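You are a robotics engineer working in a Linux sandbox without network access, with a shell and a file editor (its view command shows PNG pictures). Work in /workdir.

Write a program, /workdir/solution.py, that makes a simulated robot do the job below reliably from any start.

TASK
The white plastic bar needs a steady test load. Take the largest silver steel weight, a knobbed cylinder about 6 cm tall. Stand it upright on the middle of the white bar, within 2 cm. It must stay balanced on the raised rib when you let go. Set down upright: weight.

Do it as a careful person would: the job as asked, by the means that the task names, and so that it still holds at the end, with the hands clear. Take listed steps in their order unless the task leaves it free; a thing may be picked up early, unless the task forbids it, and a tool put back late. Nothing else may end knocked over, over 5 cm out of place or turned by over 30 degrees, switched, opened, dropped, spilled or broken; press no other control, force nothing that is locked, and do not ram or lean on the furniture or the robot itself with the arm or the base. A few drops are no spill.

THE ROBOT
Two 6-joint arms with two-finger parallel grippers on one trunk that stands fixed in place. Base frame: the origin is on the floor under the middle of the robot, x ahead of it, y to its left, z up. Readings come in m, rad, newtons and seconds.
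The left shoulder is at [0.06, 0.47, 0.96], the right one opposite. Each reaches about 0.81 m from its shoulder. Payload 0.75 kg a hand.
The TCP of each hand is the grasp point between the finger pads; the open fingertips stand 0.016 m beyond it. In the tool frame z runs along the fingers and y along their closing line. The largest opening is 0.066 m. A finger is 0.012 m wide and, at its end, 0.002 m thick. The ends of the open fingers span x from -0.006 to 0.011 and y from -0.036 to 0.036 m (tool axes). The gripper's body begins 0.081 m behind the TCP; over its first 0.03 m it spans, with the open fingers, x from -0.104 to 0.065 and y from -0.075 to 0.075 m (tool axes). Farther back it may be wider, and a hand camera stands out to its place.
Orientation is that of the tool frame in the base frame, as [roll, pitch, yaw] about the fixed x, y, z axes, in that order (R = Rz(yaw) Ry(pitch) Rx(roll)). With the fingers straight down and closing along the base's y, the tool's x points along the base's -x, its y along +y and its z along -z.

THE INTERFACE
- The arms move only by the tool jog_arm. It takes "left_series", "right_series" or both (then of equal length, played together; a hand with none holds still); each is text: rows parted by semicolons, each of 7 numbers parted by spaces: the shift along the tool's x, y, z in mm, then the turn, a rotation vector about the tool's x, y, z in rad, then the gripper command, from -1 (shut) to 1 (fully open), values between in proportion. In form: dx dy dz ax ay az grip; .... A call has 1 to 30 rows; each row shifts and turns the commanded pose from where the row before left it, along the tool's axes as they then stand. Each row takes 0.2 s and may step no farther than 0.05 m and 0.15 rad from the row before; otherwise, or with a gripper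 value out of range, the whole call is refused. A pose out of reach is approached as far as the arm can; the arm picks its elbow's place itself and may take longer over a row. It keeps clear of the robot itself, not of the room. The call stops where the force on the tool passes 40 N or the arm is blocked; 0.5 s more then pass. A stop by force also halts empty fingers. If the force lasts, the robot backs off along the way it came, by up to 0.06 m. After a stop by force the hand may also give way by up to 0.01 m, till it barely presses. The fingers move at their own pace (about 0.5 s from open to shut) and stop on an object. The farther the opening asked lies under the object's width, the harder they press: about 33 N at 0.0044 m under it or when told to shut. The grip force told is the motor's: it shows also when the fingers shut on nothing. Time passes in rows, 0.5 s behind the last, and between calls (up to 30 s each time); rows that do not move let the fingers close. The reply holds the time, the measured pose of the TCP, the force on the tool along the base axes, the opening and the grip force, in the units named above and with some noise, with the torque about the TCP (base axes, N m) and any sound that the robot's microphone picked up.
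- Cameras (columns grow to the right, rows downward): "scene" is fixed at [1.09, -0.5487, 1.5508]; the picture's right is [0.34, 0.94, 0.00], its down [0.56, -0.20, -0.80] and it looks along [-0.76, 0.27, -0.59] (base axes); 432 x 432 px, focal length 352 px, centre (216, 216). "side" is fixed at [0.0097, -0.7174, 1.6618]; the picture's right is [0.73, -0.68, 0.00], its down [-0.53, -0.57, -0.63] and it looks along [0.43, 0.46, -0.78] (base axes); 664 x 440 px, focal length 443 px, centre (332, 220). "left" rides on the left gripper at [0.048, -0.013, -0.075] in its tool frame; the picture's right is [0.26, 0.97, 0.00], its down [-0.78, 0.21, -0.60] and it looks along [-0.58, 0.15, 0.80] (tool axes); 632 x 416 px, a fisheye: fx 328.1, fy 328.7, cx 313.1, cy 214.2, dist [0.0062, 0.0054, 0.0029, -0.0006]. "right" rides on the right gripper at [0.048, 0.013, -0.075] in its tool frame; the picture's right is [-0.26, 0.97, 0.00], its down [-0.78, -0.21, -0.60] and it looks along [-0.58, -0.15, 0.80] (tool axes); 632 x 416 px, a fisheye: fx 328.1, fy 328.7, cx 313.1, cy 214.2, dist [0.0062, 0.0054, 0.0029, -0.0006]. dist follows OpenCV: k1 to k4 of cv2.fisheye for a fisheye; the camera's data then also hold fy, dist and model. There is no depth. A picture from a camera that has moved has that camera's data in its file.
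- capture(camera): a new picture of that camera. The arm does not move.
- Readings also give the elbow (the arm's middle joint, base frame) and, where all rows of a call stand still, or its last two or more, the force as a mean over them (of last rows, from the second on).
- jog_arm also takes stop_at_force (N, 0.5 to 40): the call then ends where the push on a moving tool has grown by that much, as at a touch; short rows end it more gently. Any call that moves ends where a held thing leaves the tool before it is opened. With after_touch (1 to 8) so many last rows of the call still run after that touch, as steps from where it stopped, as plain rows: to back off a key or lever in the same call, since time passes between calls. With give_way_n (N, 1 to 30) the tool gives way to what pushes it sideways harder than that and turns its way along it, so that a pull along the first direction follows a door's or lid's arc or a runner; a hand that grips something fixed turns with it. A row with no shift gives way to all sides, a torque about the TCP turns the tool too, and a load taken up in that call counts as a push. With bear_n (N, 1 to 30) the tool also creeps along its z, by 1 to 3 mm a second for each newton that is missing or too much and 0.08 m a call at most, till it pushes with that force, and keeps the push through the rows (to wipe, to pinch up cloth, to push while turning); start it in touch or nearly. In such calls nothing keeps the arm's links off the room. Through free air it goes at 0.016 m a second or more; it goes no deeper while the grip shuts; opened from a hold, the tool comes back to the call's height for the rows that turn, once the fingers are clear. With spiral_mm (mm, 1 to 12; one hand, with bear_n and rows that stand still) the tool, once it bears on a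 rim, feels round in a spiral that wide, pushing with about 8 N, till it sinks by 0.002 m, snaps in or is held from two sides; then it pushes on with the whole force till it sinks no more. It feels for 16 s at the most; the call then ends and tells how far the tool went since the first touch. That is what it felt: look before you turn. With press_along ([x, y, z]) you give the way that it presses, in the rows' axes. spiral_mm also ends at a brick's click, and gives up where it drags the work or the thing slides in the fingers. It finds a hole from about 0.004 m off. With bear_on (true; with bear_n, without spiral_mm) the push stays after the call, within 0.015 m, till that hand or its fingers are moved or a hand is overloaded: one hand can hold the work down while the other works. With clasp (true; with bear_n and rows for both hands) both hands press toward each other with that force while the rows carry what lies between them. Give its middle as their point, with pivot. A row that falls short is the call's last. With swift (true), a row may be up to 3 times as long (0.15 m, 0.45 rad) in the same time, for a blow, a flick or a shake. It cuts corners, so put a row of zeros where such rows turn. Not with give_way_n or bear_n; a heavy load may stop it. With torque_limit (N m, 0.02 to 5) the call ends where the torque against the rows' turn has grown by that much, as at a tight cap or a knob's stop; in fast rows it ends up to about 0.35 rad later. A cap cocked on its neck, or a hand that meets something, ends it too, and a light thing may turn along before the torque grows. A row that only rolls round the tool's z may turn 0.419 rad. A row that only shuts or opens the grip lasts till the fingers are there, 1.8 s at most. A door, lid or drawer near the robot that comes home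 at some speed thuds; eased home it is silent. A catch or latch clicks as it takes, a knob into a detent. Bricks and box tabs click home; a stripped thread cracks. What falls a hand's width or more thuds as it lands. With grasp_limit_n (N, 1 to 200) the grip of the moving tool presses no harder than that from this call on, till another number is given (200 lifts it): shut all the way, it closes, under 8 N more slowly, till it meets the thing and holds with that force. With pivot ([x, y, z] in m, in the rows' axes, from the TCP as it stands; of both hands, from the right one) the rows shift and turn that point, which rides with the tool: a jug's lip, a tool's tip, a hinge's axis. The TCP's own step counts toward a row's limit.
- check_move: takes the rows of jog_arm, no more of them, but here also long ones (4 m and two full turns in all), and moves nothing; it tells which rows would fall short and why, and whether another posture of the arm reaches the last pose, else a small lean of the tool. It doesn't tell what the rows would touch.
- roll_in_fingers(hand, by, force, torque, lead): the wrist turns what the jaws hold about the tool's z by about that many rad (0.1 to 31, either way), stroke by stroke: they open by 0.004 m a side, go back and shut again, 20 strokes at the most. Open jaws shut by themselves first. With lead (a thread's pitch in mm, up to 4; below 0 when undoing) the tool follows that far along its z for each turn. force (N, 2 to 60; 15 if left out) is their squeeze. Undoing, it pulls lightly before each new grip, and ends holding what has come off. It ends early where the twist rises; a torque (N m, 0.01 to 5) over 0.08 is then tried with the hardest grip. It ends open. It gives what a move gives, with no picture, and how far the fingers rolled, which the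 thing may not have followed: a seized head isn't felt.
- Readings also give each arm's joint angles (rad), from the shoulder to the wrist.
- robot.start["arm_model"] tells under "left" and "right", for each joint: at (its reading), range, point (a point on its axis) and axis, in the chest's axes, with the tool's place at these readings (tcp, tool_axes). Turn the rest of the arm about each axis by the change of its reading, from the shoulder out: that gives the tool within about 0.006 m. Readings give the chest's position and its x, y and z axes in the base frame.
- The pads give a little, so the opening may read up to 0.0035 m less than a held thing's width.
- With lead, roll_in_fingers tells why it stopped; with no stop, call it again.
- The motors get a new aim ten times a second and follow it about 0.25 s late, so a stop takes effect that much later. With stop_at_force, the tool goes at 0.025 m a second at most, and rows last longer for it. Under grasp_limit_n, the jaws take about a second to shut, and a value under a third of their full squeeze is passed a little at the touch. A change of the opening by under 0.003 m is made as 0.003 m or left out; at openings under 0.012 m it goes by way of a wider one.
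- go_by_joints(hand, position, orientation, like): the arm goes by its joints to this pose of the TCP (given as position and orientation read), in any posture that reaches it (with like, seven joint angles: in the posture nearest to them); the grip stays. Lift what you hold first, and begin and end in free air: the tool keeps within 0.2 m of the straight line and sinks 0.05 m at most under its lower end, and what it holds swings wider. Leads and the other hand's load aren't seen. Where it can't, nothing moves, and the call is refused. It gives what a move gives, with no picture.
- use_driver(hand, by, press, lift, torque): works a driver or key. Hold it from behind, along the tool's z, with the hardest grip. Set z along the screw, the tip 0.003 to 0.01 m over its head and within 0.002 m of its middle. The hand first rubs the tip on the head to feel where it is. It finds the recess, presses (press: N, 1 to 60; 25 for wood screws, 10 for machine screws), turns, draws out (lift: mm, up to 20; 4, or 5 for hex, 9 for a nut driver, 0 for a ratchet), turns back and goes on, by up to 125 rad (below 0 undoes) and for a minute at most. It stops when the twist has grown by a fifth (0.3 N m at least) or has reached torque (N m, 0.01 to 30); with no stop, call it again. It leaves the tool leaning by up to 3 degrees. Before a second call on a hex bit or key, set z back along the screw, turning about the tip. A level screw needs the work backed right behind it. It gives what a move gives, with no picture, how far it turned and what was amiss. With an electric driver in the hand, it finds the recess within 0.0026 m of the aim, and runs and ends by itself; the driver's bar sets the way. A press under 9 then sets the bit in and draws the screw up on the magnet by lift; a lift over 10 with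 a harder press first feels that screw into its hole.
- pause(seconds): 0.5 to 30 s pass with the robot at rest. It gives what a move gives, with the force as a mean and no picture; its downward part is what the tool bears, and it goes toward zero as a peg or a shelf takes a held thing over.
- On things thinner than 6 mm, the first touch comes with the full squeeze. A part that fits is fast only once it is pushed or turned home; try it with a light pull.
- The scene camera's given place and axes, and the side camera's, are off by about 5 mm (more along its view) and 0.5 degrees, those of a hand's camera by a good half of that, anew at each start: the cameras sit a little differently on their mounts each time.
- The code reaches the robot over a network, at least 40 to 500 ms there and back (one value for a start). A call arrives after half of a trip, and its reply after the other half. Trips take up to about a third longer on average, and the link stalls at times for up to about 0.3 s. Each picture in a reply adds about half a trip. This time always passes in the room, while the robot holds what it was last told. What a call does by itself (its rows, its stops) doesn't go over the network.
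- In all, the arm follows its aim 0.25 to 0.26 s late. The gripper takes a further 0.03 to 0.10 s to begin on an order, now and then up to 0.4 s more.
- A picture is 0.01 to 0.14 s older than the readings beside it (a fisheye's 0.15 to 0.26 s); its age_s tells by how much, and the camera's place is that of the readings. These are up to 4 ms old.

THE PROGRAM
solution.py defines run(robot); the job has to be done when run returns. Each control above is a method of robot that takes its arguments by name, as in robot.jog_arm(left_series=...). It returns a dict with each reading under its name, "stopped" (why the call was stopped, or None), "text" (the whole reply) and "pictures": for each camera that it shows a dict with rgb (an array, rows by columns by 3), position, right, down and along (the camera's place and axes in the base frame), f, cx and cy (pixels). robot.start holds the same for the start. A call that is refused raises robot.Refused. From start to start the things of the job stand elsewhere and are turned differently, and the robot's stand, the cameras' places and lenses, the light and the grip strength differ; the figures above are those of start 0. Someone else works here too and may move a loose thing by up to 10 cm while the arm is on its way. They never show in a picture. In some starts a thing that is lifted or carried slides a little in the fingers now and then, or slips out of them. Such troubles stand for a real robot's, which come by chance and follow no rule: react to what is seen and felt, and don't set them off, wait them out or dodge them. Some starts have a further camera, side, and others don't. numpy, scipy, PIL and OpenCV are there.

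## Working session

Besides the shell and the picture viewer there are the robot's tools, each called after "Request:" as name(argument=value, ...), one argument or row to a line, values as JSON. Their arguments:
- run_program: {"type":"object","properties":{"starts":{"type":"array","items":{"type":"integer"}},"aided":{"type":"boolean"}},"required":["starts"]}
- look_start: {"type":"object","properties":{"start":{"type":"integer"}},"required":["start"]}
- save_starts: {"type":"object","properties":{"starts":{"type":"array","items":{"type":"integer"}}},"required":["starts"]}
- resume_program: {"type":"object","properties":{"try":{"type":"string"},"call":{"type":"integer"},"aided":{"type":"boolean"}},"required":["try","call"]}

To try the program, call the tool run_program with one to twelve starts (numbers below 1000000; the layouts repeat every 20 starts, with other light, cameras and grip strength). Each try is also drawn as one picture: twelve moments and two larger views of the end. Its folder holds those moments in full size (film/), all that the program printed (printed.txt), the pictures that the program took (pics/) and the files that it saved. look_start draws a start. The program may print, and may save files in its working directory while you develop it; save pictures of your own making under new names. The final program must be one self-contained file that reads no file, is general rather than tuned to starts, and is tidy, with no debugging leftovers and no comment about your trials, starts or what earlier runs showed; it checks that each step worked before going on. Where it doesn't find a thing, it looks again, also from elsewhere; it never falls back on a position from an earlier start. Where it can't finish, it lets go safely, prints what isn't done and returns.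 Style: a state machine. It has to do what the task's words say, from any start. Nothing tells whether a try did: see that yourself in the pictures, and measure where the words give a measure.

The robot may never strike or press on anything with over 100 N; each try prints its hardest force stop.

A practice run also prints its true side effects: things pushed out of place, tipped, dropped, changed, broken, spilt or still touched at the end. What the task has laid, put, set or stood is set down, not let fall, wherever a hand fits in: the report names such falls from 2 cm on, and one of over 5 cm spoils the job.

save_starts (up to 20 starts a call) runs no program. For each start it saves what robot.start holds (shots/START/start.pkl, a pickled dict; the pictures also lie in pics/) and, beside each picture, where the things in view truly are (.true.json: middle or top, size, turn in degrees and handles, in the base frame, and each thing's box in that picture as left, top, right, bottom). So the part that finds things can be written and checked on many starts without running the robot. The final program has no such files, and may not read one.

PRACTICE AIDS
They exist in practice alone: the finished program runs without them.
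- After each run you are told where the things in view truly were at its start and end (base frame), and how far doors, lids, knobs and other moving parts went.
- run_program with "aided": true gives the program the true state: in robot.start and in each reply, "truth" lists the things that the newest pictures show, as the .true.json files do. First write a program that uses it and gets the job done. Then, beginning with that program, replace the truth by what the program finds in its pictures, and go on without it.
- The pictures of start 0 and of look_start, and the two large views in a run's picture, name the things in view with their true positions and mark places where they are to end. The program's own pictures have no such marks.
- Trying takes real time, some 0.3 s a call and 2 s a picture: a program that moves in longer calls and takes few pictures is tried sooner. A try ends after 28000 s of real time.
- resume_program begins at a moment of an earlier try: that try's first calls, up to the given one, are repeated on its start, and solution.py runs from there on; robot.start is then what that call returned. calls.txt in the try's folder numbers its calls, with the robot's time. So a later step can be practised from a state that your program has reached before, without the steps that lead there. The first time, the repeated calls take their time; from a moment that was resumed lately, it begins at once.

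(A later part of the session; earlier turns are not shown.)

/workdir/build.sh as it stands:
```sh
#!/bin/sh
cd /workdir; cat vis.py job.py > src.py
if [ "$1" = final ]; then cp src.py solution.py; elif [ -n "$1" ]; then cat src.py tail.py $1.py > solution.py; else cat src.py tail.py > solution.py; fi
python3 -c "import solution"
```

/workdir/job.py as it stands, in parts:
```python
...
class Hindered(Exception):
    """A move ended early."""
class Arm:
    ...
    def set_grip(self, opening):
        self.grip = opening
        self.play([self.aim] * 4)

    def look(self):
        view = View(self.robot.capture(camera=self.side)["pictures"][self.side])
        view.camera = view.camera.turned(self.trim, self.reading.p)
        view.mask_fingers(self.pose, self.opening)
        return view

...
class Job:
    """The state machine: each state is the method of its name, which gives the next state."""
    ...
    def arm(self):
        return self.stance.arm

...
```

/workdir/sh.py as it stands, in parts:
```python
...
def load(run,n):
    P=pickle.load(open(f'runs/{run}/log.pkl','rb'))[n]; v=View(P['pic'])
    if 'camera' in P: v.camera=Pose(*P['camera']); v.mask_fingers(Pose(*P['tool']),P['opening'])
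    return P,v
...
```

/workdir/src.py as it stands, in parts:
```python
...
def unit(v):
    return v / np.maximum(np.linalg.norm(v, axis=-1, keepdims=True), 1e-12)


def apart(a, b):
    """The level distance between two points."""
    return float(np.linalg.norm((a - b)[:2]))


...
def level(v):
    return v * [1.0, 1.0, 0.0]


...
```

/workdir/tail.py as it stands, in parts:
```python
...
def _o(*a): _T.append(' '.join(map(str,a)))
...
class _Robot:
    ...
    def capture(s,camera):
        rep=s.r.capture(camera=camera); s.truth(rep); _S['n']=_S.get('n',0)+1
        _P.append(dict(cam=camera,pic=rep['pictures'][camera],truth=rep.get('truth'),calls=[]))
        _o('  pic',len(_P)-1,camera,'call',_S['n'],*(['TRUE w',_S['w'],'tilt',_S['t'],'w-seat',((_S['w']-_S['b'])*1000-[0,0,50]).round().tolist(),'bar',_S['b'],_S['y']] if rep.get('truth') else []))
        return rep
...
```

```bash
cd /workdir && python3 lg.py 025_start402 149 220 | cut -c1-200; ls runs/025_start402 runs/025_start402/* | head -60; sed -n 55,64p runs/025_start402/calls.txt | cut -c1-900
```

```text
149 STATE survey -> State.PLAN
150 STATE plan -> State.APPROACH left pitch 40 swerve 0 stop None
151 grip 0.066 -> 0.0659 0.0
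152 l [0.332,0.069,1.012] miss[-2,0,12] lead[3,1,-8] rot[-1,-1,0] F[0,-1,7]
153 l [0.338,0.069,0.907] miss[3,-0,2] lead[-0,1,-10] rot[0,-0,0] F[1,-1,7] | p50c125 W.67~8 W.67~34 W.67~31 W.67~20 W.67~34
154 l [0.358,0.024,0.882] miss[0,4,-5] lead[-1,-3,-5] rot[0,1,0] F[-7,11,2] | p51c127 W.69~1
155 l [0.357,0.019,0.887] miss[-0,-0,-1] lead[-1,-3,-4] rot[0,-0,-0] F[-7,13,1] | p52c129 W.69~0
156 l [0.365,0.006,0.864] miss[-2,0,1] lead[1,-3,-5] rot[0,0,-0] F[-7,12,4] | p53c131 W.66~1
157 l [0.371,-0.006,0.846] miss[-0,-3,0] lead[1,0,-5] rot[-0,0,-0] F[-9,14,3] | p54c133 W.65~0
158 l [0.376,-0.01,0.833] miss[-1,1,-1] lead[2,-1,-5] rot[-0,0,-0] F[-9,11,5] | p55c135 W.59~0
159 STATE approach -> State.GRASP
160 grip 0.0 -> 0.0372 33.0 | p56c137 W.56~3 h[0,-2,-0]
161 STATE grasp -> State.CARRY
162 l [0.378,-0.01,0.888] miss[-0,0,-10] lead[3,-5,32] rot[1,0,-0] F[1,-2,-16]
163 l [0.379,-0.011,0.898] miss[1,-1,2] lead[2,-5,30] rot[0,-0,0] F[7,-12,-12] | p57c140 W.67~2 h[2,-3,1]
164 l [0.448,0.09,0.901] miss[-1,-2,6] lead[4,-2,25] rot[-0,0,-0] F[14,-15,-10] | p58c142 W.36~4 W.70~7 h[6,-2,6]
165 STATE carry -> State.ALIGN
166  | p59c143 W.70~0 h[6,-2,6] B.76/.42~8 B.46/.51~14 B.76/.42~18 B.76/.42~8 B.76/.42~20 rel[10,0.2,22.8]1.9°
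167 STATE align -> State.LOWER
168  | p60c144 W.69~0 h[6,-2,5] B.78/.42~0 rel[10.3,0.1,23]1.9°
169 l [0.448,0.085,0.895] miss[1,4,3] lead[3,-5,4] rot[-0,0,0] F[-11,12,-2] | p61c146 W.68~1 h[6,-3,6] B.72/.45~1 rel[6,-0.1,16.5]1.6°
170 l [0.447,0.08,0.889] miss[-1,-0,0] lead[4,-5,4] rot[-0,-0,0] F[-13,11,-2] | p62c148 W.67~0 h[6,-2,6] B.68/.52~1 rel[-0.9,1.8,10.6]1.8°
171 l [0.447,0.08,0.886] miss[-0,-1,1] lead[4,-4,3] rot[-0,0,-0] F[-9,8,-0] | p63c150 W.66~0 h[6,-3,6] B.68/.53~0 rel[-2.1,1.4,7.6]1.5°
172 l [0.449,0.081,0.883] miss[1,-0,1] lead[3,-3,2] rot[0,-0,-0] F[-10,11,-1] | p64c152 W.67~0 h[6,-2,6] B.69/.55~0 rel[-0.4,0,5.5]1.5°
173 l [0.45,0.079,0.884] miss[2,-2,3] lead[1,-1,-1] rot[-0,-1,-0] F[2,-2,2] | p65c154 W.67~0 h[6,-2,6] B.67/.52~0 rel[-2.2,-1.5,6.5]2.2°
174 l [0.449,0.079,0.883] miss[0,-1,1] lead[1,0,-2] rot[-1,-0,-0] F[0,-1,0] | p66c156 W.66~0 h[6,-2,6] B.70/.54~0 rel[-2.1,-0.3,4.8]1.7°
175 l [0.448,0.082,0.88] miss[0,1,-1] lead[1,-1,-1] rot[0,-0,0] F[-2,2,-0] | p67c158 W.69~0 h[7,-2,6] B.70/.59~0 rel[1.8,-0,1.8]1.5°
176 l [0.448,0.083,0.878] miss[0,2,0] lead[1,-3,-2] rot[0,0,0] F[-5,6,1] | p68c160 W.67~1 h[6,-3,6] B.70/.60~1 rel[2.8,0.1,0.2]1.2°
177 STATE lower -> State.RELEASE
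178 grip 0.0422 -> 0.0421 0.1 | p69c162 W.70~0 B.63/.60~0 rel[0.6,0.2,0.2]1.5°
179 grip 0.066 -> 0.0659 0.0
180 l [0.444,0.082,0.884] miss[-4,-1,-19] lead[4,-2,17] rot[1,2,-1] F[-2,-2,-10]
181 l [0.448,0.082,0.905] miss[4,0,2] lead[0,-2,14] rot[0,-0,0] F[8,-6,-9]
182 l [0.414,0.114,0.941] miss[3,-2,6] lead[-2,-0,8] rot[-0,-1,-0] F[11,-11,-5]
183 STATE release -> State.CHECK
184  | p70c168 W.65~3 W.65~5 W.65~8 W.65~9 W.65~9 B.77/.49~3 B.76/.49~6 B.77/.49~7 B.76/.49~9 B.77/.49~9 rel[1.2,-0.9,-0.4]0.9°
185 STATE check -> State.DONE
186 l [0.41,0.116,0.978] miss[-3,1,-6] lead[1,-1,14] rot[0,1,-0] F[0,-2,-9]
187 l [0.363,0.472,1.083] miss[3,2,3] lead[-1,-2,11] rot[-1,-0,-0] F[2,-1,-8]
runs/025_start402/calls.txt
runs/025_start402/film.png
runs/025_start402/joints.pkl
runs/025_start402/log.pkl
runs/025_start402/out.txt
runs/025_start402/printed.txt
runs/025_start402/solution.py

runs/025_start402:
calls.txt
film
film.png
joints.pkl
log.pkl
out.txt
pics
printed.txt
solution.py

runs/025_start402/film:
00_0s.png
01_23s.png
02_47s.png
03_65s.png
04_86s.png
05_106s.png
06_138s.png
07_169s.png
08_206s.png
09_234s.png
10_297s.png
11_335s.png

runs/025_start402/pics:
000_left.json
000_left.png
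000_right.json
000_right.png
000_scene.json
000_scene.png
000_side.json
000_side.png
001_scene.json
001_scene.png
002_side.json
002_side.png
003_left.json
003_left.png
004_right.json
004_right.png
005_scene.json
005_scene.png
006_side.json
006_side.png
007_left.json
007_left.png
008_right.json
008_right.png
015_right.json
015_right.png
55 100.0 s jog_arm
56 100.2 s capture
57 102.5 s jog_arm
58 102.7 s capture
59 106.3 s jog_arm
60 107.8 s jog_arm
61 109.3 s jog_arm
62 111.2 s jog_arm
63 112.7 s jog_arm
64 115.6 s jog_arm
```

```bash
cd /workdir && cat > q1.py <<'E'
import pickle,sys,numpy as np
d=pickle.load(open('runs/%s/joints.pkl'%sys.argv[1],'rb'))
J=d['J']
for i,j in enumerate(J):
    if j['stopped']:
        p=J[i-1]
        print(i,j['side'],j['stopped'][:70],'n',j['n'],'from',p['read'][0].round(3),'aim',p['aim'][0].round(3),'to',j['read'][0].round(3))
        print('   path z',[round(x[0][2],3) for x in j['path']])
E
for s in 402 407 415; do echo $s; python3 q1.py 025_start$s; done; cat runs/025_start402/printed.txt; ls runs/025_start402/pics | tr '\n' ' '
```

```text
402
33 left stopped in row 9 (left hand): the held thing left the tool; the comman n 9 from [ 0.39  -0.015  0.835] aim [ 0.39  -0.016  0.829] to [ 0.39  -0.018  0.904]
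   path z [np.float64(0.844), np.float64(0.858), np.float64(0.869), np.float64(0.88), np.float64(0.89), np.float64(0.901), np.float64(0.912), np.float64(0.922), np.float64(0.922)]
48 left stopped in row 9 (left hand): the held thing left the tool; the comman n 9 from [ 0.385 -0.012  0.832] aim [ 0.385 -0.012  0.826] to [ 0.387 -0.015  0.9  ]
   path z [np.float64(0.84), np.float64(0.855), np.float64(0.865), np.float64(0.876), np.float64(0.886), np.float64(0.897), np.float64(0.908), np.float64(0.918), np.float64(0.918)]
64 left stopped in row 9 (left hand): the held thing left the tool; the comman n 9 from [ 0.38  -0.013  0.833] aim [ 0.379 -0.014  0.829] to [ 0.382 -0.014  0.899]
   path z [np.float64(0.842), np.float64(0.856), np.float64(0.867), np.float64(0.877), np.float64(0.888), np.float64(0.899), np.float64(0.909), np.float64(0.92), np.float64(0.92)]
407
57 left stopped in row 5 (left hand): the held thing left the tool; the comman n 13 from [0.428 0.044 0.897] aim [0.433 0.038 0.929] to [0.455 0.065 0.913]
   path z [np.float64(0.929), np.float64(0.929), np.float64(0.929), np.float64(0.929), np.float64(0.929), np.float64(0.929), np.float64(0.93), np.float64(0.93), np.float64(0.93), np.float64(0.93), np.float64(0.93), np.float64(0.93), np.float64(0.93)]
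73 left stopped in row 9 (left hand): the held thing left the tool; the comman n 9 from [0.441 0.06  0.839] aim [0.441 0.059 0.832] to [0.444 0.057 0.91 ]
   path z [np.float64(0.847), np.float64(0.861), np.float64(0.872), np.float64(0.882), np.float64(0.893), np.float64(0.904), np.float64(0.914), np.float64(0.925), np.float64(0.925)]
415
43 left stopped in row 6 (left hand): the held thing left the tool; the comman n 6 from [0.427 0.013 0.859] aim [0.431 0.012 0.885] to [0.427 0.014 0.911]
   path z [np.float64(0.885), np.float64(0.896), np.float64(0.907), np.float64(0.918), np.float64(0.929), np.float64(0.929)]
63 right stopped in row 14 (right hand): the force on the tool passed its limit n 14 from [0.483 0.007 0.826] aim [0.483 0.002 0.819] to [ 0.477 -0.005  0.83 ]
   path z [np.float64(0.832), np.float64(0.845), np.float64(0.851), np.float64(0.857), np.float64(0.863), np.float64(0.869), np.float64(0.875), np.float64(0.881), np.float64(0.887), np.float64(0.893), np.float64(0.898), np.float64(0.904), np.float64(0.91), np.float64(0.91)]
64 right stopped in row 5 (right hand): the held thing left the tool; the comma n 5 from [ 0.477 -0.005  0.83 ] aim [ 0.477 -0.005  0.83 ] to [ 0.478 -0.003  0.858]
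   path z [np.float64(0.853), np.float64(0.858), np.float64(0.863), np.float64(0.869), np.float64(0.869)]
116 right stopped in row 29 (right hand): the held thing left the tool; the comm n 30 from [ 0.363 -0.175  0.876] aim [ 0.367 -0.173  0.892] to [ 0.394 -0.417  0.896]
   path z [np.float64(0.892), np.float64(0.892), np.float64(0.892), np.float64(0.892), np.float64(0.892), np.float64(0.892), np.float64(0.892), np.float64(0.892), np.float64(0.892), np.float64(0.892), np.float64(0.892), np.float64(0.892), np.float64(0.893), np.float64(0.893), np.float64(0.893), np.float64(0.893), np.float64(0.893), np.float64(0.893), np.float64(0.893), np.float64(0.893), np.float64(0.893), np.float64(0.893), np.float64(0.893), np.float64(0.893), np.float64(0.893), np.float64(0.893), np.float64(0.893), np.float64(0.893), np.float64(0.893), np.float64(0.893)]
Hindered while trying to carry the weight: stopped in row 9 (left hand): the held thing left the tool; the commanded pose is now the measured one
Hindered while trying to carry the weight: stopped in row 9 (left hand): the held thing left the tool; the commanded pose is now the measured one
Hindered while trying to carry the weight: stopped in row 9 (left hand): the held thing left the tool; the commanded pose is now the measured one
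The weight stands on the middle of the rib.
survey plan(r35/0 relay) approach grasp carry set_aside plan(l50/20) approach grasp carry recover survey plan(l45/-12) approach grasp carry recover survey plan(l45/-12) approach grasp carry recover survey plan(l40/0) approach grasp carry align lower release check
000_left.json 000_left.png 000_right.json 000_right.png 000_scene.json 000_scene.png 000_side.json 000_side.png 001_scene.json 001_scene.png 002_side.json 002_side.png 003_left.json 003_left.png 004_right.json 004_right.png 005_scene.json 005_scene.png 006_side.json 006_side.png 007_left.json 007_left.png 008_right.json 008_right.png 015_right.json 015_right.png 018_right.json 018_right.png 020_right.json 020_right.png 022_right.json 022_right.png 025_right.json 025_right.png 027_right.json 027_right.png 029_right.json 029_right.png 032_right.json 032_right.png 034_right.json 034_right.png 037_right.json 037_right.png 050_right.json 050_right.png 059_left.json 059_left.png 062_left.json 062_left.png 064_left.json 064_left.png 066_left.json 066_left.png 069_left.json 069_left.png 071_left.json 071_left.png 082_scene.json 082_scene.png 083_side.json 083_side.png 084_left.json 084_left.png 085_right.json 085_right.png 090_left.json 090_left.png 093_left.json 093_left.png 095_left.json 095_left.png 097_left.json 097_left.png 099_left.json 099_left.png 102_left.json 102_left.png 111_scene.json 111_scene.png 112_side.json 112_side.png 113_left.json 113_left.png 114_right.json 114_right.png 119_left.json 119_left.png 122_left.json 122_left.png 124_left.json 124_left.png 126_left.json 126_left.png 128_left.json 128_left.png 130_left.json 130_left.png 133_left.json 133_left.png 142_scene.json 142_scene.png 143_side.json 143_side.png 144_left.json 144_left.png 145_right.json 145_right.png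 150_left.json 150_left.png 152_left.json 152_left.png 155_left.json 155_left.png 157_left.json 157_left.png 159_left.json 159_left.png 161_left.json 161_left.png 163_left.json 163_left.png 167_left.json 167_left.png 169_left.json 169_left.png 170_left.json 170_left.png 171_left.json 171_left.png 173_left.json 173_left.png 175_left.json 175_left.png 178_left.json 178_left.png 180_left.json 180_left.png 182_left.json 182_left.png 184_left.json 184_left.png 186_left.json 186_left.png 188_left.json 188_left.png 191_left.json 191_left.png 197_left.json 197_left.png 
```

View /workdir/runs/025_start402/film.png

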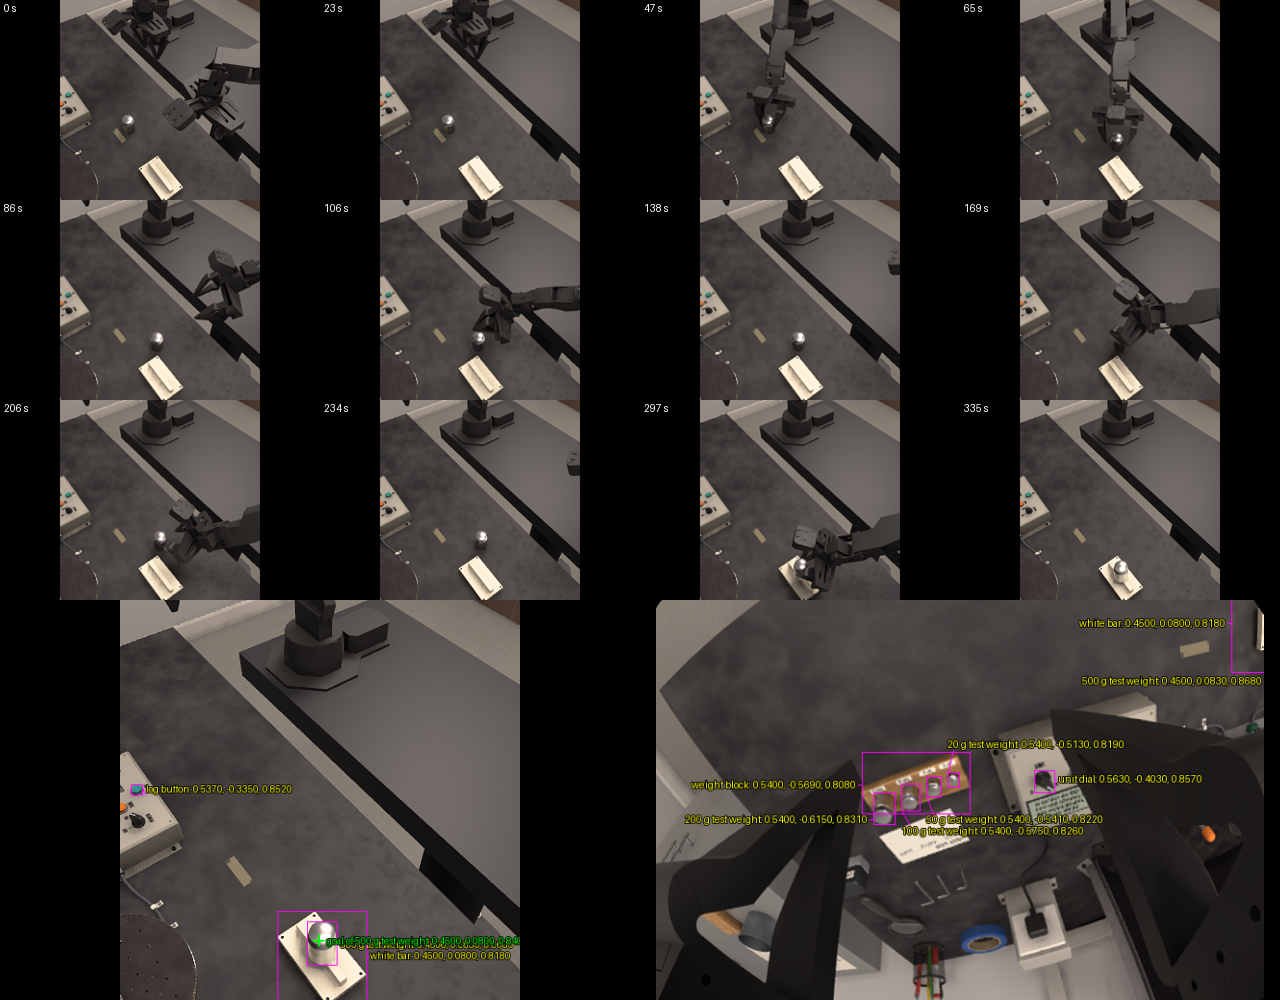

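```bash
cd /workdir && python3 lg.py 025_start415 | cut -c1-190 | grep -v '^[0-9]*  | p[0-9]*c[0-9]*\(scene\|side\)\?$' | sed -n 40,210p
```

```text
55 r [0.499,-0.052,0.835] miss[1,0,0] lead[-0,-0,-5] rot[0,0,-0] F[-10,-10,5] | p23c42 W.57~1
56 STATE approach -> State.GRASP
57 grip 0.0 -> 0.0366 21.8 | p24c44 W.52~1 h[2,1,-2]
58 STATE grasp -> State.CARRY
59 r [0.497,-0.054,0.842] miss[-2,-1,-11] lead[5,5,33] rot[-1,0,0] F[6,6,-16]
60 r [0.498,-0.053,0.854] miss[1,1,0] lead[4,4,33] rot[0,0,-0] F[5,6,-15] | p25c47 W.58~0 h[2,1,-2]
61 r [0.426,-0.02,0.868] miss[7,1,19] lead[-4,4,14] rot[1,-1,-1] F[11,15,-8] | p26c49
62 STATE carry -> State.RECOVER
63 STATE recover -> State.PUT_BACK
64 STATE put_back -> State.SET_ASIDE
65 r [0.426,-0.02,0.868] miss[-0,0,12] lead[-4,2,-10] rot[1,-1,0] F[-4,-8,6]
66 r [0.429,-0.018,0.868] miss[3,2,12] lead[-7,-1,-22] rot[1,-1,0] F[-6,-14,13]
67 grip 0.066 -> 0.0657 0.0
68 r [0.42,-0.022,0.851] miss[-3,-5,-26] lead[2,4,19] rot[-2,2,0] F[3,1,-9]
69 r [0.422,-0.018,0.882] miss[2,4,4] lead[-1,0,15] rot[1,-0,-0] F[10,13,-8]
70 r [0.379,-0.054,0.916] miss[1,1,4] lead[-1,-1,10] rot[0,-1,0] F[9,13,-6] | p27c56 W.65~5 W.65~10 W.65~7 W.65~14 W.65~14
71 STATE set_aside -> State.PLAN
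72 r [0.377,-0.056,0.979] miss[-2,-2,-5] lead[1,1,15] rot[-1,0,0] F[1,1,-9]
73 r [0.363,-0.471,1.086] miss[3,-1,6] lead[-1,1,10] rot[1,-0,-1] F[2,2,-7]
74 STATE plan -> State.APPROACH left pitch 50 swerve -12 stop None
75 grip 0.066 -> 0.066 0.0
76 l [0.376,0.081,1.01] miss[0,0,10] lead[-1,-1,-9] rot[-1,-1,1] F[3,-1,6]
77 l [0.377,0.078,0.906] miss[0,-2,1] lead[-1,2,-10] rot[0,-0,-0] F[0,-2,4] | p28c62 W.69~6 W.69~19 W.69~19 W.69~16 W.69~10
78 l [0.405,0.02,0.885] miss[-3,4,-7] lead[2,-2,-3] rot[1,1,0] F[-10,11,5] | p29c64 W.70~2 W.70~7 W.70~6 W.70~4 W.70~7
79 l [0.405,0.016,0.888] miss[-1,0,-5] lead[3,-3,2] rot[0,0,-0] F[-6,8,2] | p30c66 W.70~0
80 l [0.415,-0.003,0.874] miss[1,-1,6] lead[2,-2,-3] rot[-1,-0,-0] F[-8,10,6] | p31c68 W.63~1
81 l [0.414,-0.003,0.87] miss[1,-1,2] lead[1,-1,-6] rot[-0,-0,-0] F[-6,9,5] | p32c70 W.70~0
82 l [0.417,-0.012,0.847] miss[-1,1,-2] lead[2,-2,-3] rot[0,-0,-0] F[-8,12,6] | p33c72 W.62~0
83 l [0.423,-0.022,0.839] miss[1,0,1] lead[0,-2,-4] rot[0,0,0] F[-9,11,7] | p34c74 W.65~1
84 STATE approach -> State.GRASP
85 grip 0.0 -> 0.0372 22.3 | p35c76 W.59~2 h[1,1,0]
86 STATE grasp -> State.CARRY
87 l [0.422,-0.021,0.848] miss[-0,2,-9] lead[5,-7,34] rot[1,1,0] F[4,-4,-12]
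88 l [0.423,-0.025,0.86] miss[1,-3,3] lead[4,-4,32] rot[-0,-0,0] F[9,-10,-14] | p36c79 W.68~0 h[1,1,-0]
89 l [0.427,0.013,0.859] miss[0,-2,6] lead[4,-2,26] rot[-0,-0,0] F[13,-15,-15]
90 !! stopped in row 6 (left hand): the held thing left the tool; the commanded pose is now the measured one
91 l [0.427,0.014,0.911] miss[0,1,7] lead[0,0,0] rot[-1,-0,-0] F[-0,0,0]
92 STATE carry -> None
93 l [0.426,0.017,0.917] miss[-2,2,-18] lead[2,-2,18] rot[1,1,0] F[-2,-0,-8]
94 l [0.425,0.015,0.935] miss[-0,-1,1] lead[2,-1,17] rot[-0,0,-0] F[0,-3,-6]
95 grip 0.066 -> 0.0657 0.0
96 l [0.426,0.016,0.958] miss[-0,1,-3] lead[2,-2,18] rot[0,0,-0] F[-1,1,-9]
97 l [0.401,0.066,0.998] miss[3,-4,11] lead[-1,3,8] rot[-1,-0,-0] F[11,-12,-1]
98 l [0.247,0.238,1.083] miss[-1,2,3] lead[0,1,5] rot[0,-0,-0] F[0,0,-9]
99 STATE recover -> State.SURVEY
104   seek Bar [(0.86,[0.443,0.121,0.795]),(0.31,[0.429,0.124,0.8])
105   seek Bar [(0.86,[0.451,0.132,0.804]),(0.34,[0.569,-0.263,0.8])
106   seek Bar [(0.76,[0.451,0.13,0.813]),(0.33,[0.619,-0.265,0.821])
107   s
108   seek Weight [(0.44,[0.636,-0.688,0.797]),(0.42,[0.779,-0.585,0.8])
109   seek Weight [(0.47,[0.638,-0.187,0.801]),(0.35,[0.628,-0.261,0.8])
110   seek Weight [(0.4,[0.556,-0.487,0.785]),(0.26,[0.84,0.537,0.818])
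111   seek Weight [(0.37,[0.805,-0.367,0.824]),(0.29,[0.784,-0.612,0.822])
112   seek FallenWeight [(0.4,[0.549,-0.191,0.819]),(0.39,[0.405,0.167,0.82])
113   seek FallenWeight [(0.44,[0.444,-0.003,0.819]),(0.38,[0.445,0.017,0.819])
114   seek FallenWeight [(0.56,[0.453,0.006,0.832]),(0.52,[0.475,-0.014,0.807])
115   seek FallenWeight [(0.53,[0.393,-0.011,0.798]),(0.47,[0.382,-0.054,0.818])
116 STATE survey -> State.PLAN
121 l [0.358,0.471,1.088] miss[-2,1,8] lead[2,-0,-3] rot[-1,-1,-0] F[5,-0,7]
122 STATE plan -> State.APPROACH right lean -40 roll 0.2 flip 1 yaw -30 spot [ 0.375 -0.177  0.8  ]
123 grip 0.066 -> 0.0657 0.0
124 r [0.389,-0.022,1.005] miss[-1,-2,5] lead[-0,3,-1] rot[-1,0,-1] F[-6,-14,-3]
125 r [0.39,-0.017,0.9] miss[1,3,4] lead[-2,-0,-5] rot[1,-1,-0] F[1,3,6] | p45c100 W.55~10 W.54~5 W.55~17 W.55~23 W.54~23
126 r [0.44,0.002,0.875] miss[-4,-1,-5] lead[2,0,0] rot[-1,0,1] F[-8,-17,2] | p46c102 W.52~3
127 r [0.445,0,0.878] miss[-1,0,-4] lead[3,0,4] rot[-0,0,0] F[-6,-10,1] | p47c104 W.50~1
128 r [0.462,0.001,0.86] miss[1,-1,3] lead[2,1,1] rot[-0,0,-1] F[-10,-14,5] | p48c106 W.56~1
129 r [0.472,0.006,0.841] miss[-0,0,1] lead[2,1,-0] rot[0,-0,0] F[-10,-14,5] | p49c108 W.62~0
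130 r [0.481,0.009,0.831] miss[-0,1,3] lead[2,-1,-4] rot[0,-0,-0] F[-14,-17,8] | p50c110 W.70~1
131 r [0.482,0.01,0.831] miss[0,2,3] lead[2,-3,-6] rot[0,-0,0] F[-14,-19,8] | p51c112 W.69~0
132 r [0.482,0.01,0.83] miss[0,2,3] lead[2,-5,-9] rot[0,-0,0] F[-4,-1,9] | p52c114 W.69~0
133 r [0.482,0.01,0.83] miss[0,2,2] lead[1,-8,-11] rot[-0,-0,0] F[-1,4,10] | p53c116 W.66~0
134 STATE approach -> State.GRASP
135 grip 0.0 -> 0.0375 22.3 | p54c118 W.65~3 h[1,1,7]
136 STATE grasp -> State.TURN_UP
137 !! stopped in row 14 (right hand): the force on the tool passed its limit at 40 N (the readings are from after the stop); the commanded pose is now the measured one
138 r [0.477,-0.005,0.83] miss[-6,-12,-62] lead[0,0,0] rot[-5,3,-0] F[-6,-11,-1]
139 STATE turn_up -> None
140 !! stopped in row 5 (right hand): the held thing left the tool; the commanded pose is now the measured one
141 r [0.478,-0.003,0.858] miss[1,2,12] lead[0,0,0] rot[1,-1,0] F[-4,-7,-1]
142 STATE recover -> None
143 r [0.477,-0.006,0.861] miss[-2,-4,-21] lead[2,4,21] rot[-2,1,-0] F[1,1,-8]
144 r [0.477,-0.004,0.886] miss[0,2,4] lead[1,2,17] rot[1,-0,-0] F[13,21,-4]
145 grip 0.066 -> 0.0657 0.1
146 r [0.476,-0.004,0.905] miss[-1,-1,-6] lead[2,2,22] rot[-0,0,0] F[2,3,-9]
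147 r [0.43,-0.008,0.943] miss[3,3,8] lead[-0,-1,14] rot[0,-0,-0] F[12,19,-3]
148 r [0.429,-0.008,0.981] miss[-2,-1,-3] lead[1,-0,18] rot[-0,-0,0] F[1,2,-9]
149 r [0.251,-0.236,1.095] miss[2,1,15] lead[-0,-1,2] rot[1,0,-1] F[7,11,3]
150 STATE recover -> State.SURVEY
155   seek Bar [(0.85,[0.443,0.121,0.795]),(0.29,[0.429,0.124,0.801])
156   seek Bar [(0.85,[0.451,0.132,0.804]),(0.28,[0.711,-0.086,0.802])
157   seek Bar [(0.74,[0.462,0.134,0.81]),(0.6,[0.562,0.646,0.794])
158   seek Bar [(0.73,[0.424,0.127,0.791]),(0.43,[0.711,-0.526,0.801])
159   seek Weight [(0.45,[0.8,0.027,0.798]),(0.42,[0.564,-0.257,0.798])
160   seek Weight [(0.4,[0.637,-0.199,0.8]),(0.37,[0.486,0.006,0.802])
161   seek Weight [(0.42,[0.847,0.578,0.83]),(0.4,[0.864,0.536,0.819])
162   seek Weight [(0.35,[0.854,0.163,0.798]),(0.32,[0.809,0.472,0.82])
163   seek FallenWeight [(0.44,[0.428,0.01,0.819]),(0.44,[0.429,-0.002,0.82])
164   seek FallenWeight [(0.45,[0.437,-0.003,0.819]),(0.37,[0.451,0.036,0.82])
165   seek FallenWeight [(0.33,[0.451,0.151,0.806]),(0.31,[0.452,0.16,0.804])
166   seek FallenWeight [(0.57,[0.428,0.008,0.812]),(0.45,[0.415,-0.006,0.83])
167 STATE survey -> State.PLAN
172 STATE plan -> State.APPROACH right lean -40 roll 0.2 flip 1 yaw -30 spot [ 0.375 -0.177  0.8  ]
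173 grip 0.066 -> 0.0657 0.1
174 r [0.37,-0.021,1.007] miss[-0,-2,7] lead[1,3,-6] rot[0,-0,0] F[-6,-17,-3]
175 r [0.374,-0.016,0.9] miss[3,4,5] lead[-2,-1,-11] rot[1,-0,-0] F[0,2,5] | p63c139 W.58~15 W.57~5 W.58~28 W.23~21 W.57~23
176 r [0.432,0.004,0.878] miss[-4,-0,-4] lead[2,-0,-8] rot[-0,0,0] F[-8,-16,2] | p64c141 W.45~4
177 r [0.438,0.001,0.879] miss[-0,2,-3] lead[2,-2,-5] rot[-0,-0,0] F[-3,-7,1] | p65c143 W.45~2
178 r [0.454,0,0.858] miss[-0,-1,2] lead[2,-1,-7] rot[-0,-0,-0] F[-8,-14,4] | p66c145 W.52~2
179 r [0.464,0.005,0.839] miss[0,-1,-0] lead[2,-0,-7] rot[0,0,0] F[-10,-14,6] | p67c147 W.59~1
180 r [0.473,0.01,0.831] miss[0,2,3] lead[1,-2,-10] rot[0,-0,0] F[-11,-16,5] | p68c149 W.63~1
181 r [0.474,0.01,0.831] miss[-0,2,3] lead[2,-4,-13] rot[0,-0,0] F[-8,-8,8] | p69c151 W.66~0
182 r [0.474,0.01,0.83] miss[-0,2,3] lead[2,-7,-16] rot[0,-0,0] F[-7,-7,8] | p70c153 W.64~0
183 r [0.474,0.01,0.83] miss[-0,2,3] lead[2,-9,-18] rot[0,-0,0] F[-4,0,10] | p71c155 W.64~0
184 STATE approach -> State.GRASP
185 grip 0.0 -> 0.0372 21.9 | p72c157 W.68~3 h[1,1,6]
186 STATE grasp -> State.TURN_UP
187 r [0.475,0.003,0.876] miss[-1,-4,-16] lead[4,4,36] rot[-1,2,-1] F[1,2,-14]
188 r [0.477,0.004,0.897] miss[2,1,5] lead[2,3,31] rot[0,-0,-0] F[14,24,-11] | p73c160 W.67~1 h[2,2,6]
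189 r [0.377,-0.175,0.906] miss[2,2,18] lead[-0,0,13] rot[-0,-2,1] F[8,14,-12] | p74c163 W.64~0 h[2,1,6]
190 STATE turn_up -> State.SET_ASIDE
191 r [0.375,-0.176,0.901] miss[-2,-1,7] lead[1,1,-4] rot[0,-1,-0] F[-4,-5,-0]
192 r [0.375,-0.174,0.89] miss[-0,2,0] lead[1,-1,-4] rot[0,0,-0] F[-2,0,1]
193 r [0.376,-0.174,0.879] miss[1,0,1] lead[1,-1,-5] rot[-0,0,0] F[-0,3,2]
194 r [0.376,-0.173,0.866] miss[1,1,-0] lead[-0,-2,-5] rot[-0,0,0] F[-1,-0,1]
195 r [0.376,-0.173,0.855] miss[-0,-0,0] lead[0,-2,-5] rot[0,0,-0] F[0,3,2]
196 r [0.377,-0.174,0.842] miss[1,-1,-1] lead[-1,-1,-4] rot[0,-0,-0] F[0,2,2]
197 r [0.377,-0.174,0.835] miss[0,-0,0] lead[-1,-1,-5] rot[0,-0,-0] F[2,1,2]
198 r [0.377,-0.174,0.83] miss[-0,-0,-1] lead[-1,-1,-4] rot[-0,-0,0] F[-2,-3,1]
199 r [0.377,-0.174,0.83] miss[0,0,4] lead[-1,-1,-8] rot[-0,-0,0] F[-4,-4,7]
200 r [0.378,-0.173,0.83] miss[1,1,4] lead[-2,-2,-12] rot[0,-0,0] F[-6,-4,10]
201 grip 0.066 -> 0.0636 0.1
202 r [0.374,-0.177,0.832] miss[-9,-10,-25] lead[2,2,10] rot[-2,2,-1] F[-0,0,-9]
203 r [0.377,-0.177,0.86] miss[3,0,3] lead[-1,2,7] rot[0,-0,-1] F[8,13,-6]
204 r [0.33,-0.154,0.888] miss[-1,-2,-2] lead[-0,3,9] rot[-0,-0,0] F[2,0,-9] | p75c178 W.48~2 W.48~8 W.48~11 W.48~11 W.48~9
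205 STATE set_aside -> State.PLAN
210 r [0.329,-0.152,0.983] miss[-0,2,-1] lead[0,1,10] rot[-0,0,0] F[1,0,-9]
211 r [0.262,-0.249,1.088] miss[-0,-1,8] lead[0,2,2] rot[0,1,-1] F[-2,-2,-9]
212 STATE plan -> State.APPROACH right lean 40 roll 0.2 flip 1 yaw 0 spot [ 0.386 -0.421  0.8  ]
213 grip 0.066 -> 0.066 0.1
214 r [0.43,-0.242,1.007] miss[-1,0,7] lead[2,1,-5] rot[1,-0,1] F[-13,-3,-0]
215 r [0.436,-0.241,0.899] miss[4,2,2] lead[-3,-0,-7] rot[1,-0,-0] F[3,0,5] | p80c188 W.56~17 W.22~18 W.37~59 W.56~17 W.56~26
216 r [0.413,-0.254,0.87] miss[-3,1,-15] lead[-0,-1,8] rot[-0,2,-0] F[17,4,-6] | p81c190 W.58~3
217 r [0.38,-0.21,0.872] miss[1,-2,0] lead[-1,1,8] rot[-0,-0,0] F[16,4,-5] | p82c192 W.54~6
218 r [0.384,-0.205,0.878] miss[-1,-1,6] lead[0,2,2] rot[0,-1,-0] F[-8,-2,-3] | p83c194 W.49~1
219 r [0.387,-0.202,0.877] miss[1,2,6] lead[-0,-0,-4] rot[0,-1,0] F[-14,-6,2] | p84c196 W.56~0
220 r [0.386,-0.204,0.872] miss[0,1,1] lead[-1,-2,-5] rot[-0,-0,0] F[-14,-4,1] | p85c198 W.58~0
221 r [0.379,-0.193,0.849] miss[3,-1,3] lead[-4,-1,-8] rot[0,-0,-0] F[2,-1,6] | p86c200 W.60~0
222 r [0.37,-0.183,0.829] miss[0,0,-0] lead[-4,-1,-8] rot[-0,0,0] F[3,-0,6] | p87c202 W.51~1
223 r [0.365,-0.174,0.816] miss[1,1,0] lead[-4,-2,-8] rot[-0,-0,0] F[1,-1,6] | p88c204 W.61~1
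224 STATE approach -> State.GRASP
225 grip 0.0 -> 0.0375 22.5 | p89c206 W.69~2 h[-8,1,0]
226 STATE grasp -> State.TURN_UP
227 r [0.363,-0.175,0.876] miss[-2,-1,-5] lead[4,2,16] rot[-0,0,0] F[4,3,-14] | p90c208 W.69~2 h[-8,1,-0]
228 !! stopped in row 29 (right hand): the held thing left the tool; the commanded pose is now the measured one
229 r [0.394,-0.417,0.896] miss[8,4,19] lead[0,0,0] rot[2,-1,2] F[0,2,-1]
230 STATE turn_up -> None
231 r [0.392,-0.418,0.912] miss[-1,-1,-8] lead[1,1,8] rot[-1,1,0] F[0,-1,-10]
232 grip 0.066 -> 0.066 0.0
233 r [0.393,-0.418,0.937] miss[-0,0,-1] lead[1,1,8] rot[0,-0,0] F[3,1,-9]
234 r [0.366,-0.364,0.968] miss[1,-1,1] lead[1,2,6] rot[-0,-0,0] F[3,-1,-10]
235 r [0.367,-0.363,0.984] miss[1,1,-0] lead[-0,0,7] rot[-0,-0,0] F[1,-0,-9]
236 r [0.258,-0.249,1.087] miss[-2,-2,7] lead[1,3,-1] rot[-1,0,-1] F[-6,-9,-9]
237 STATE recover -> State.SURVEY
242   seek Bar [(0.85,[0.443,0.121,0.795]),(0.29,[0.429,0.124,0.801])
243   seek Bar [(0.85,[0.451,0.132,0.804]),(0.28,[0.711,-0.086,0.802])
244   seek Bar [(0.67,[0.462,0.134,0.811]),(0.61,[0.562,0.646,0.794])
245   seek Bar [(0.76,[0.422,0.13,0.787]),(0.69,[0.41,0.114,0.805])
246   seek Weight [(0.6,[0.383,-0.364,0.801]),(0.46,[0.801,0.027,0.798])
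247   seek Weight [(0.69,[0.398,-0.374,0.8]),(0.45,[0.638,-0.188,0.8])
248   seek Weight [(0.41,[0.86,0.581,0.822]),(0.36,[0.867,0.537,0.817])
249   seek Weight [(0.64,[0.428,-0.368,0.81]),(0.43,[0.732,0.641,0.806])
```

View /workdir/runs/025_start415/film.png

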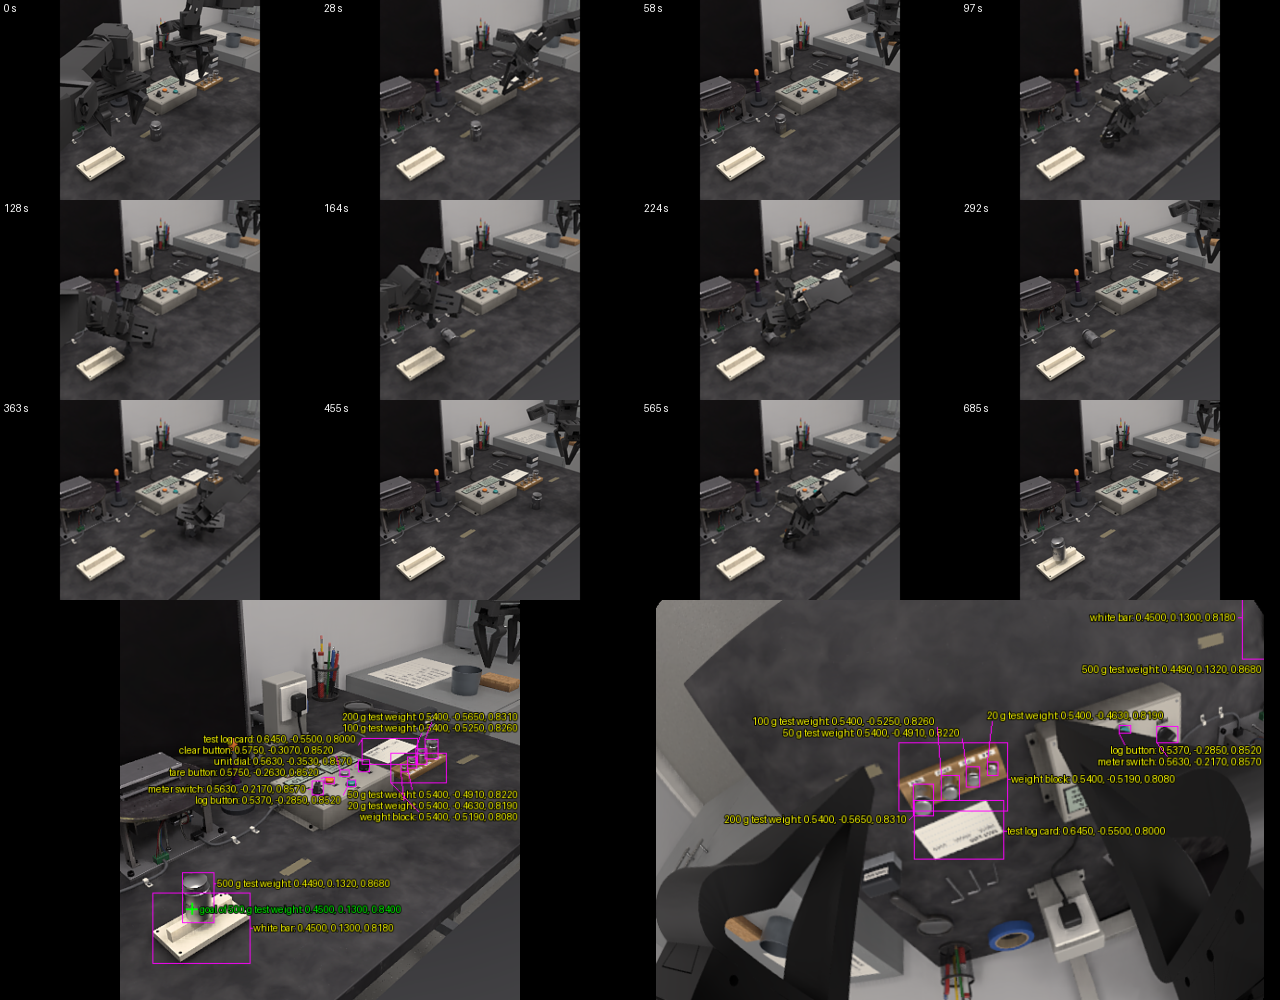

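```bash
cd /workdir && cat knock.py | head -40; cat > drop.py <<'E'


# ==== practice: let go over the bar once
_carry_to=Job.carry_to
def _dropping(j,base,speed=0.07):
    if 'dropped' not in _S and j.stopover is None and apart(base,j.bar.p)<0.03:
        _S['dropped']=1
        k=int(abs(j.robot.start['left_joint angles'][0]*1000+j.robot.start['pictures']['scene']['position'][0]*1e4))%6
        d=(0.01,0.02,0.03,0.04,0.05,0.06)[k]
        goal=np.r_[(j.bar.p+d*unit(level(j.weight.p-j.bar.p)))[:2],base[2]]
        w=j.weight
        _carry_to(j,goal,speed); j.weight=w
        j.arm.look(); _o('DROP at',d); print('drop at',d)
        j.arm.set_grip(0.044); j.arm.look(); 
        j.arm.set_grip(0.044); j.robot.capture(camera='scene')
        j.arm.aim=j.arm.reading
        raise Hindered('dropped on purpose')
    return _carry_to(j,base,speed)
Job.carry_to=_dropping
E
./build.sh drop
```

```text
# ==== practice only: lay the weight over after the first grasp
_carry=Job.carry
def _knock(j):
    if _S.get('knocked'): return _carry(j)
    _S['knocked']=1
    rng=np.random.default_rng(int(j.robot.start['pictures']['scene']['rgb'].sum()))
    a=j.arm; j.lift_to(0.035)
    j.carry_to(j.weight.p+level(j.bar.p-j.weight.p)*rng.uniform(0,.3)-[rng.uniform(0,.05),0,0])
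    for _ in range(200):
        th=rng.uniform(0,2*np.pi); d=np.array([np.cos(th),np.sin(th),0])
        g=Pose(a.pose.p,turn(np.cross(UP,d)*0.8)@a.pose.R); low=Pose(np.r_[g.p[:2],.845],g.R)
        if all(a.stretch(p)<.57 and a.wrist_allows(p) for p in a.path(a.pose,g,.05,.1)) and low.out(GRIPPER)[:,2].min()>.803: break
    print('knock toward %.0f'%np.degrees(th))
    a.move(g); a.shift((.848-a.pose.p[2])*UP); a.shift((.848-a.pose.p[2])*UP); a.set_grip(Arm.OPEN); a.shift(-0.05*a.pose.axis+0.04*UP)
    return State.RECOVER
Job.carry=_knock
```

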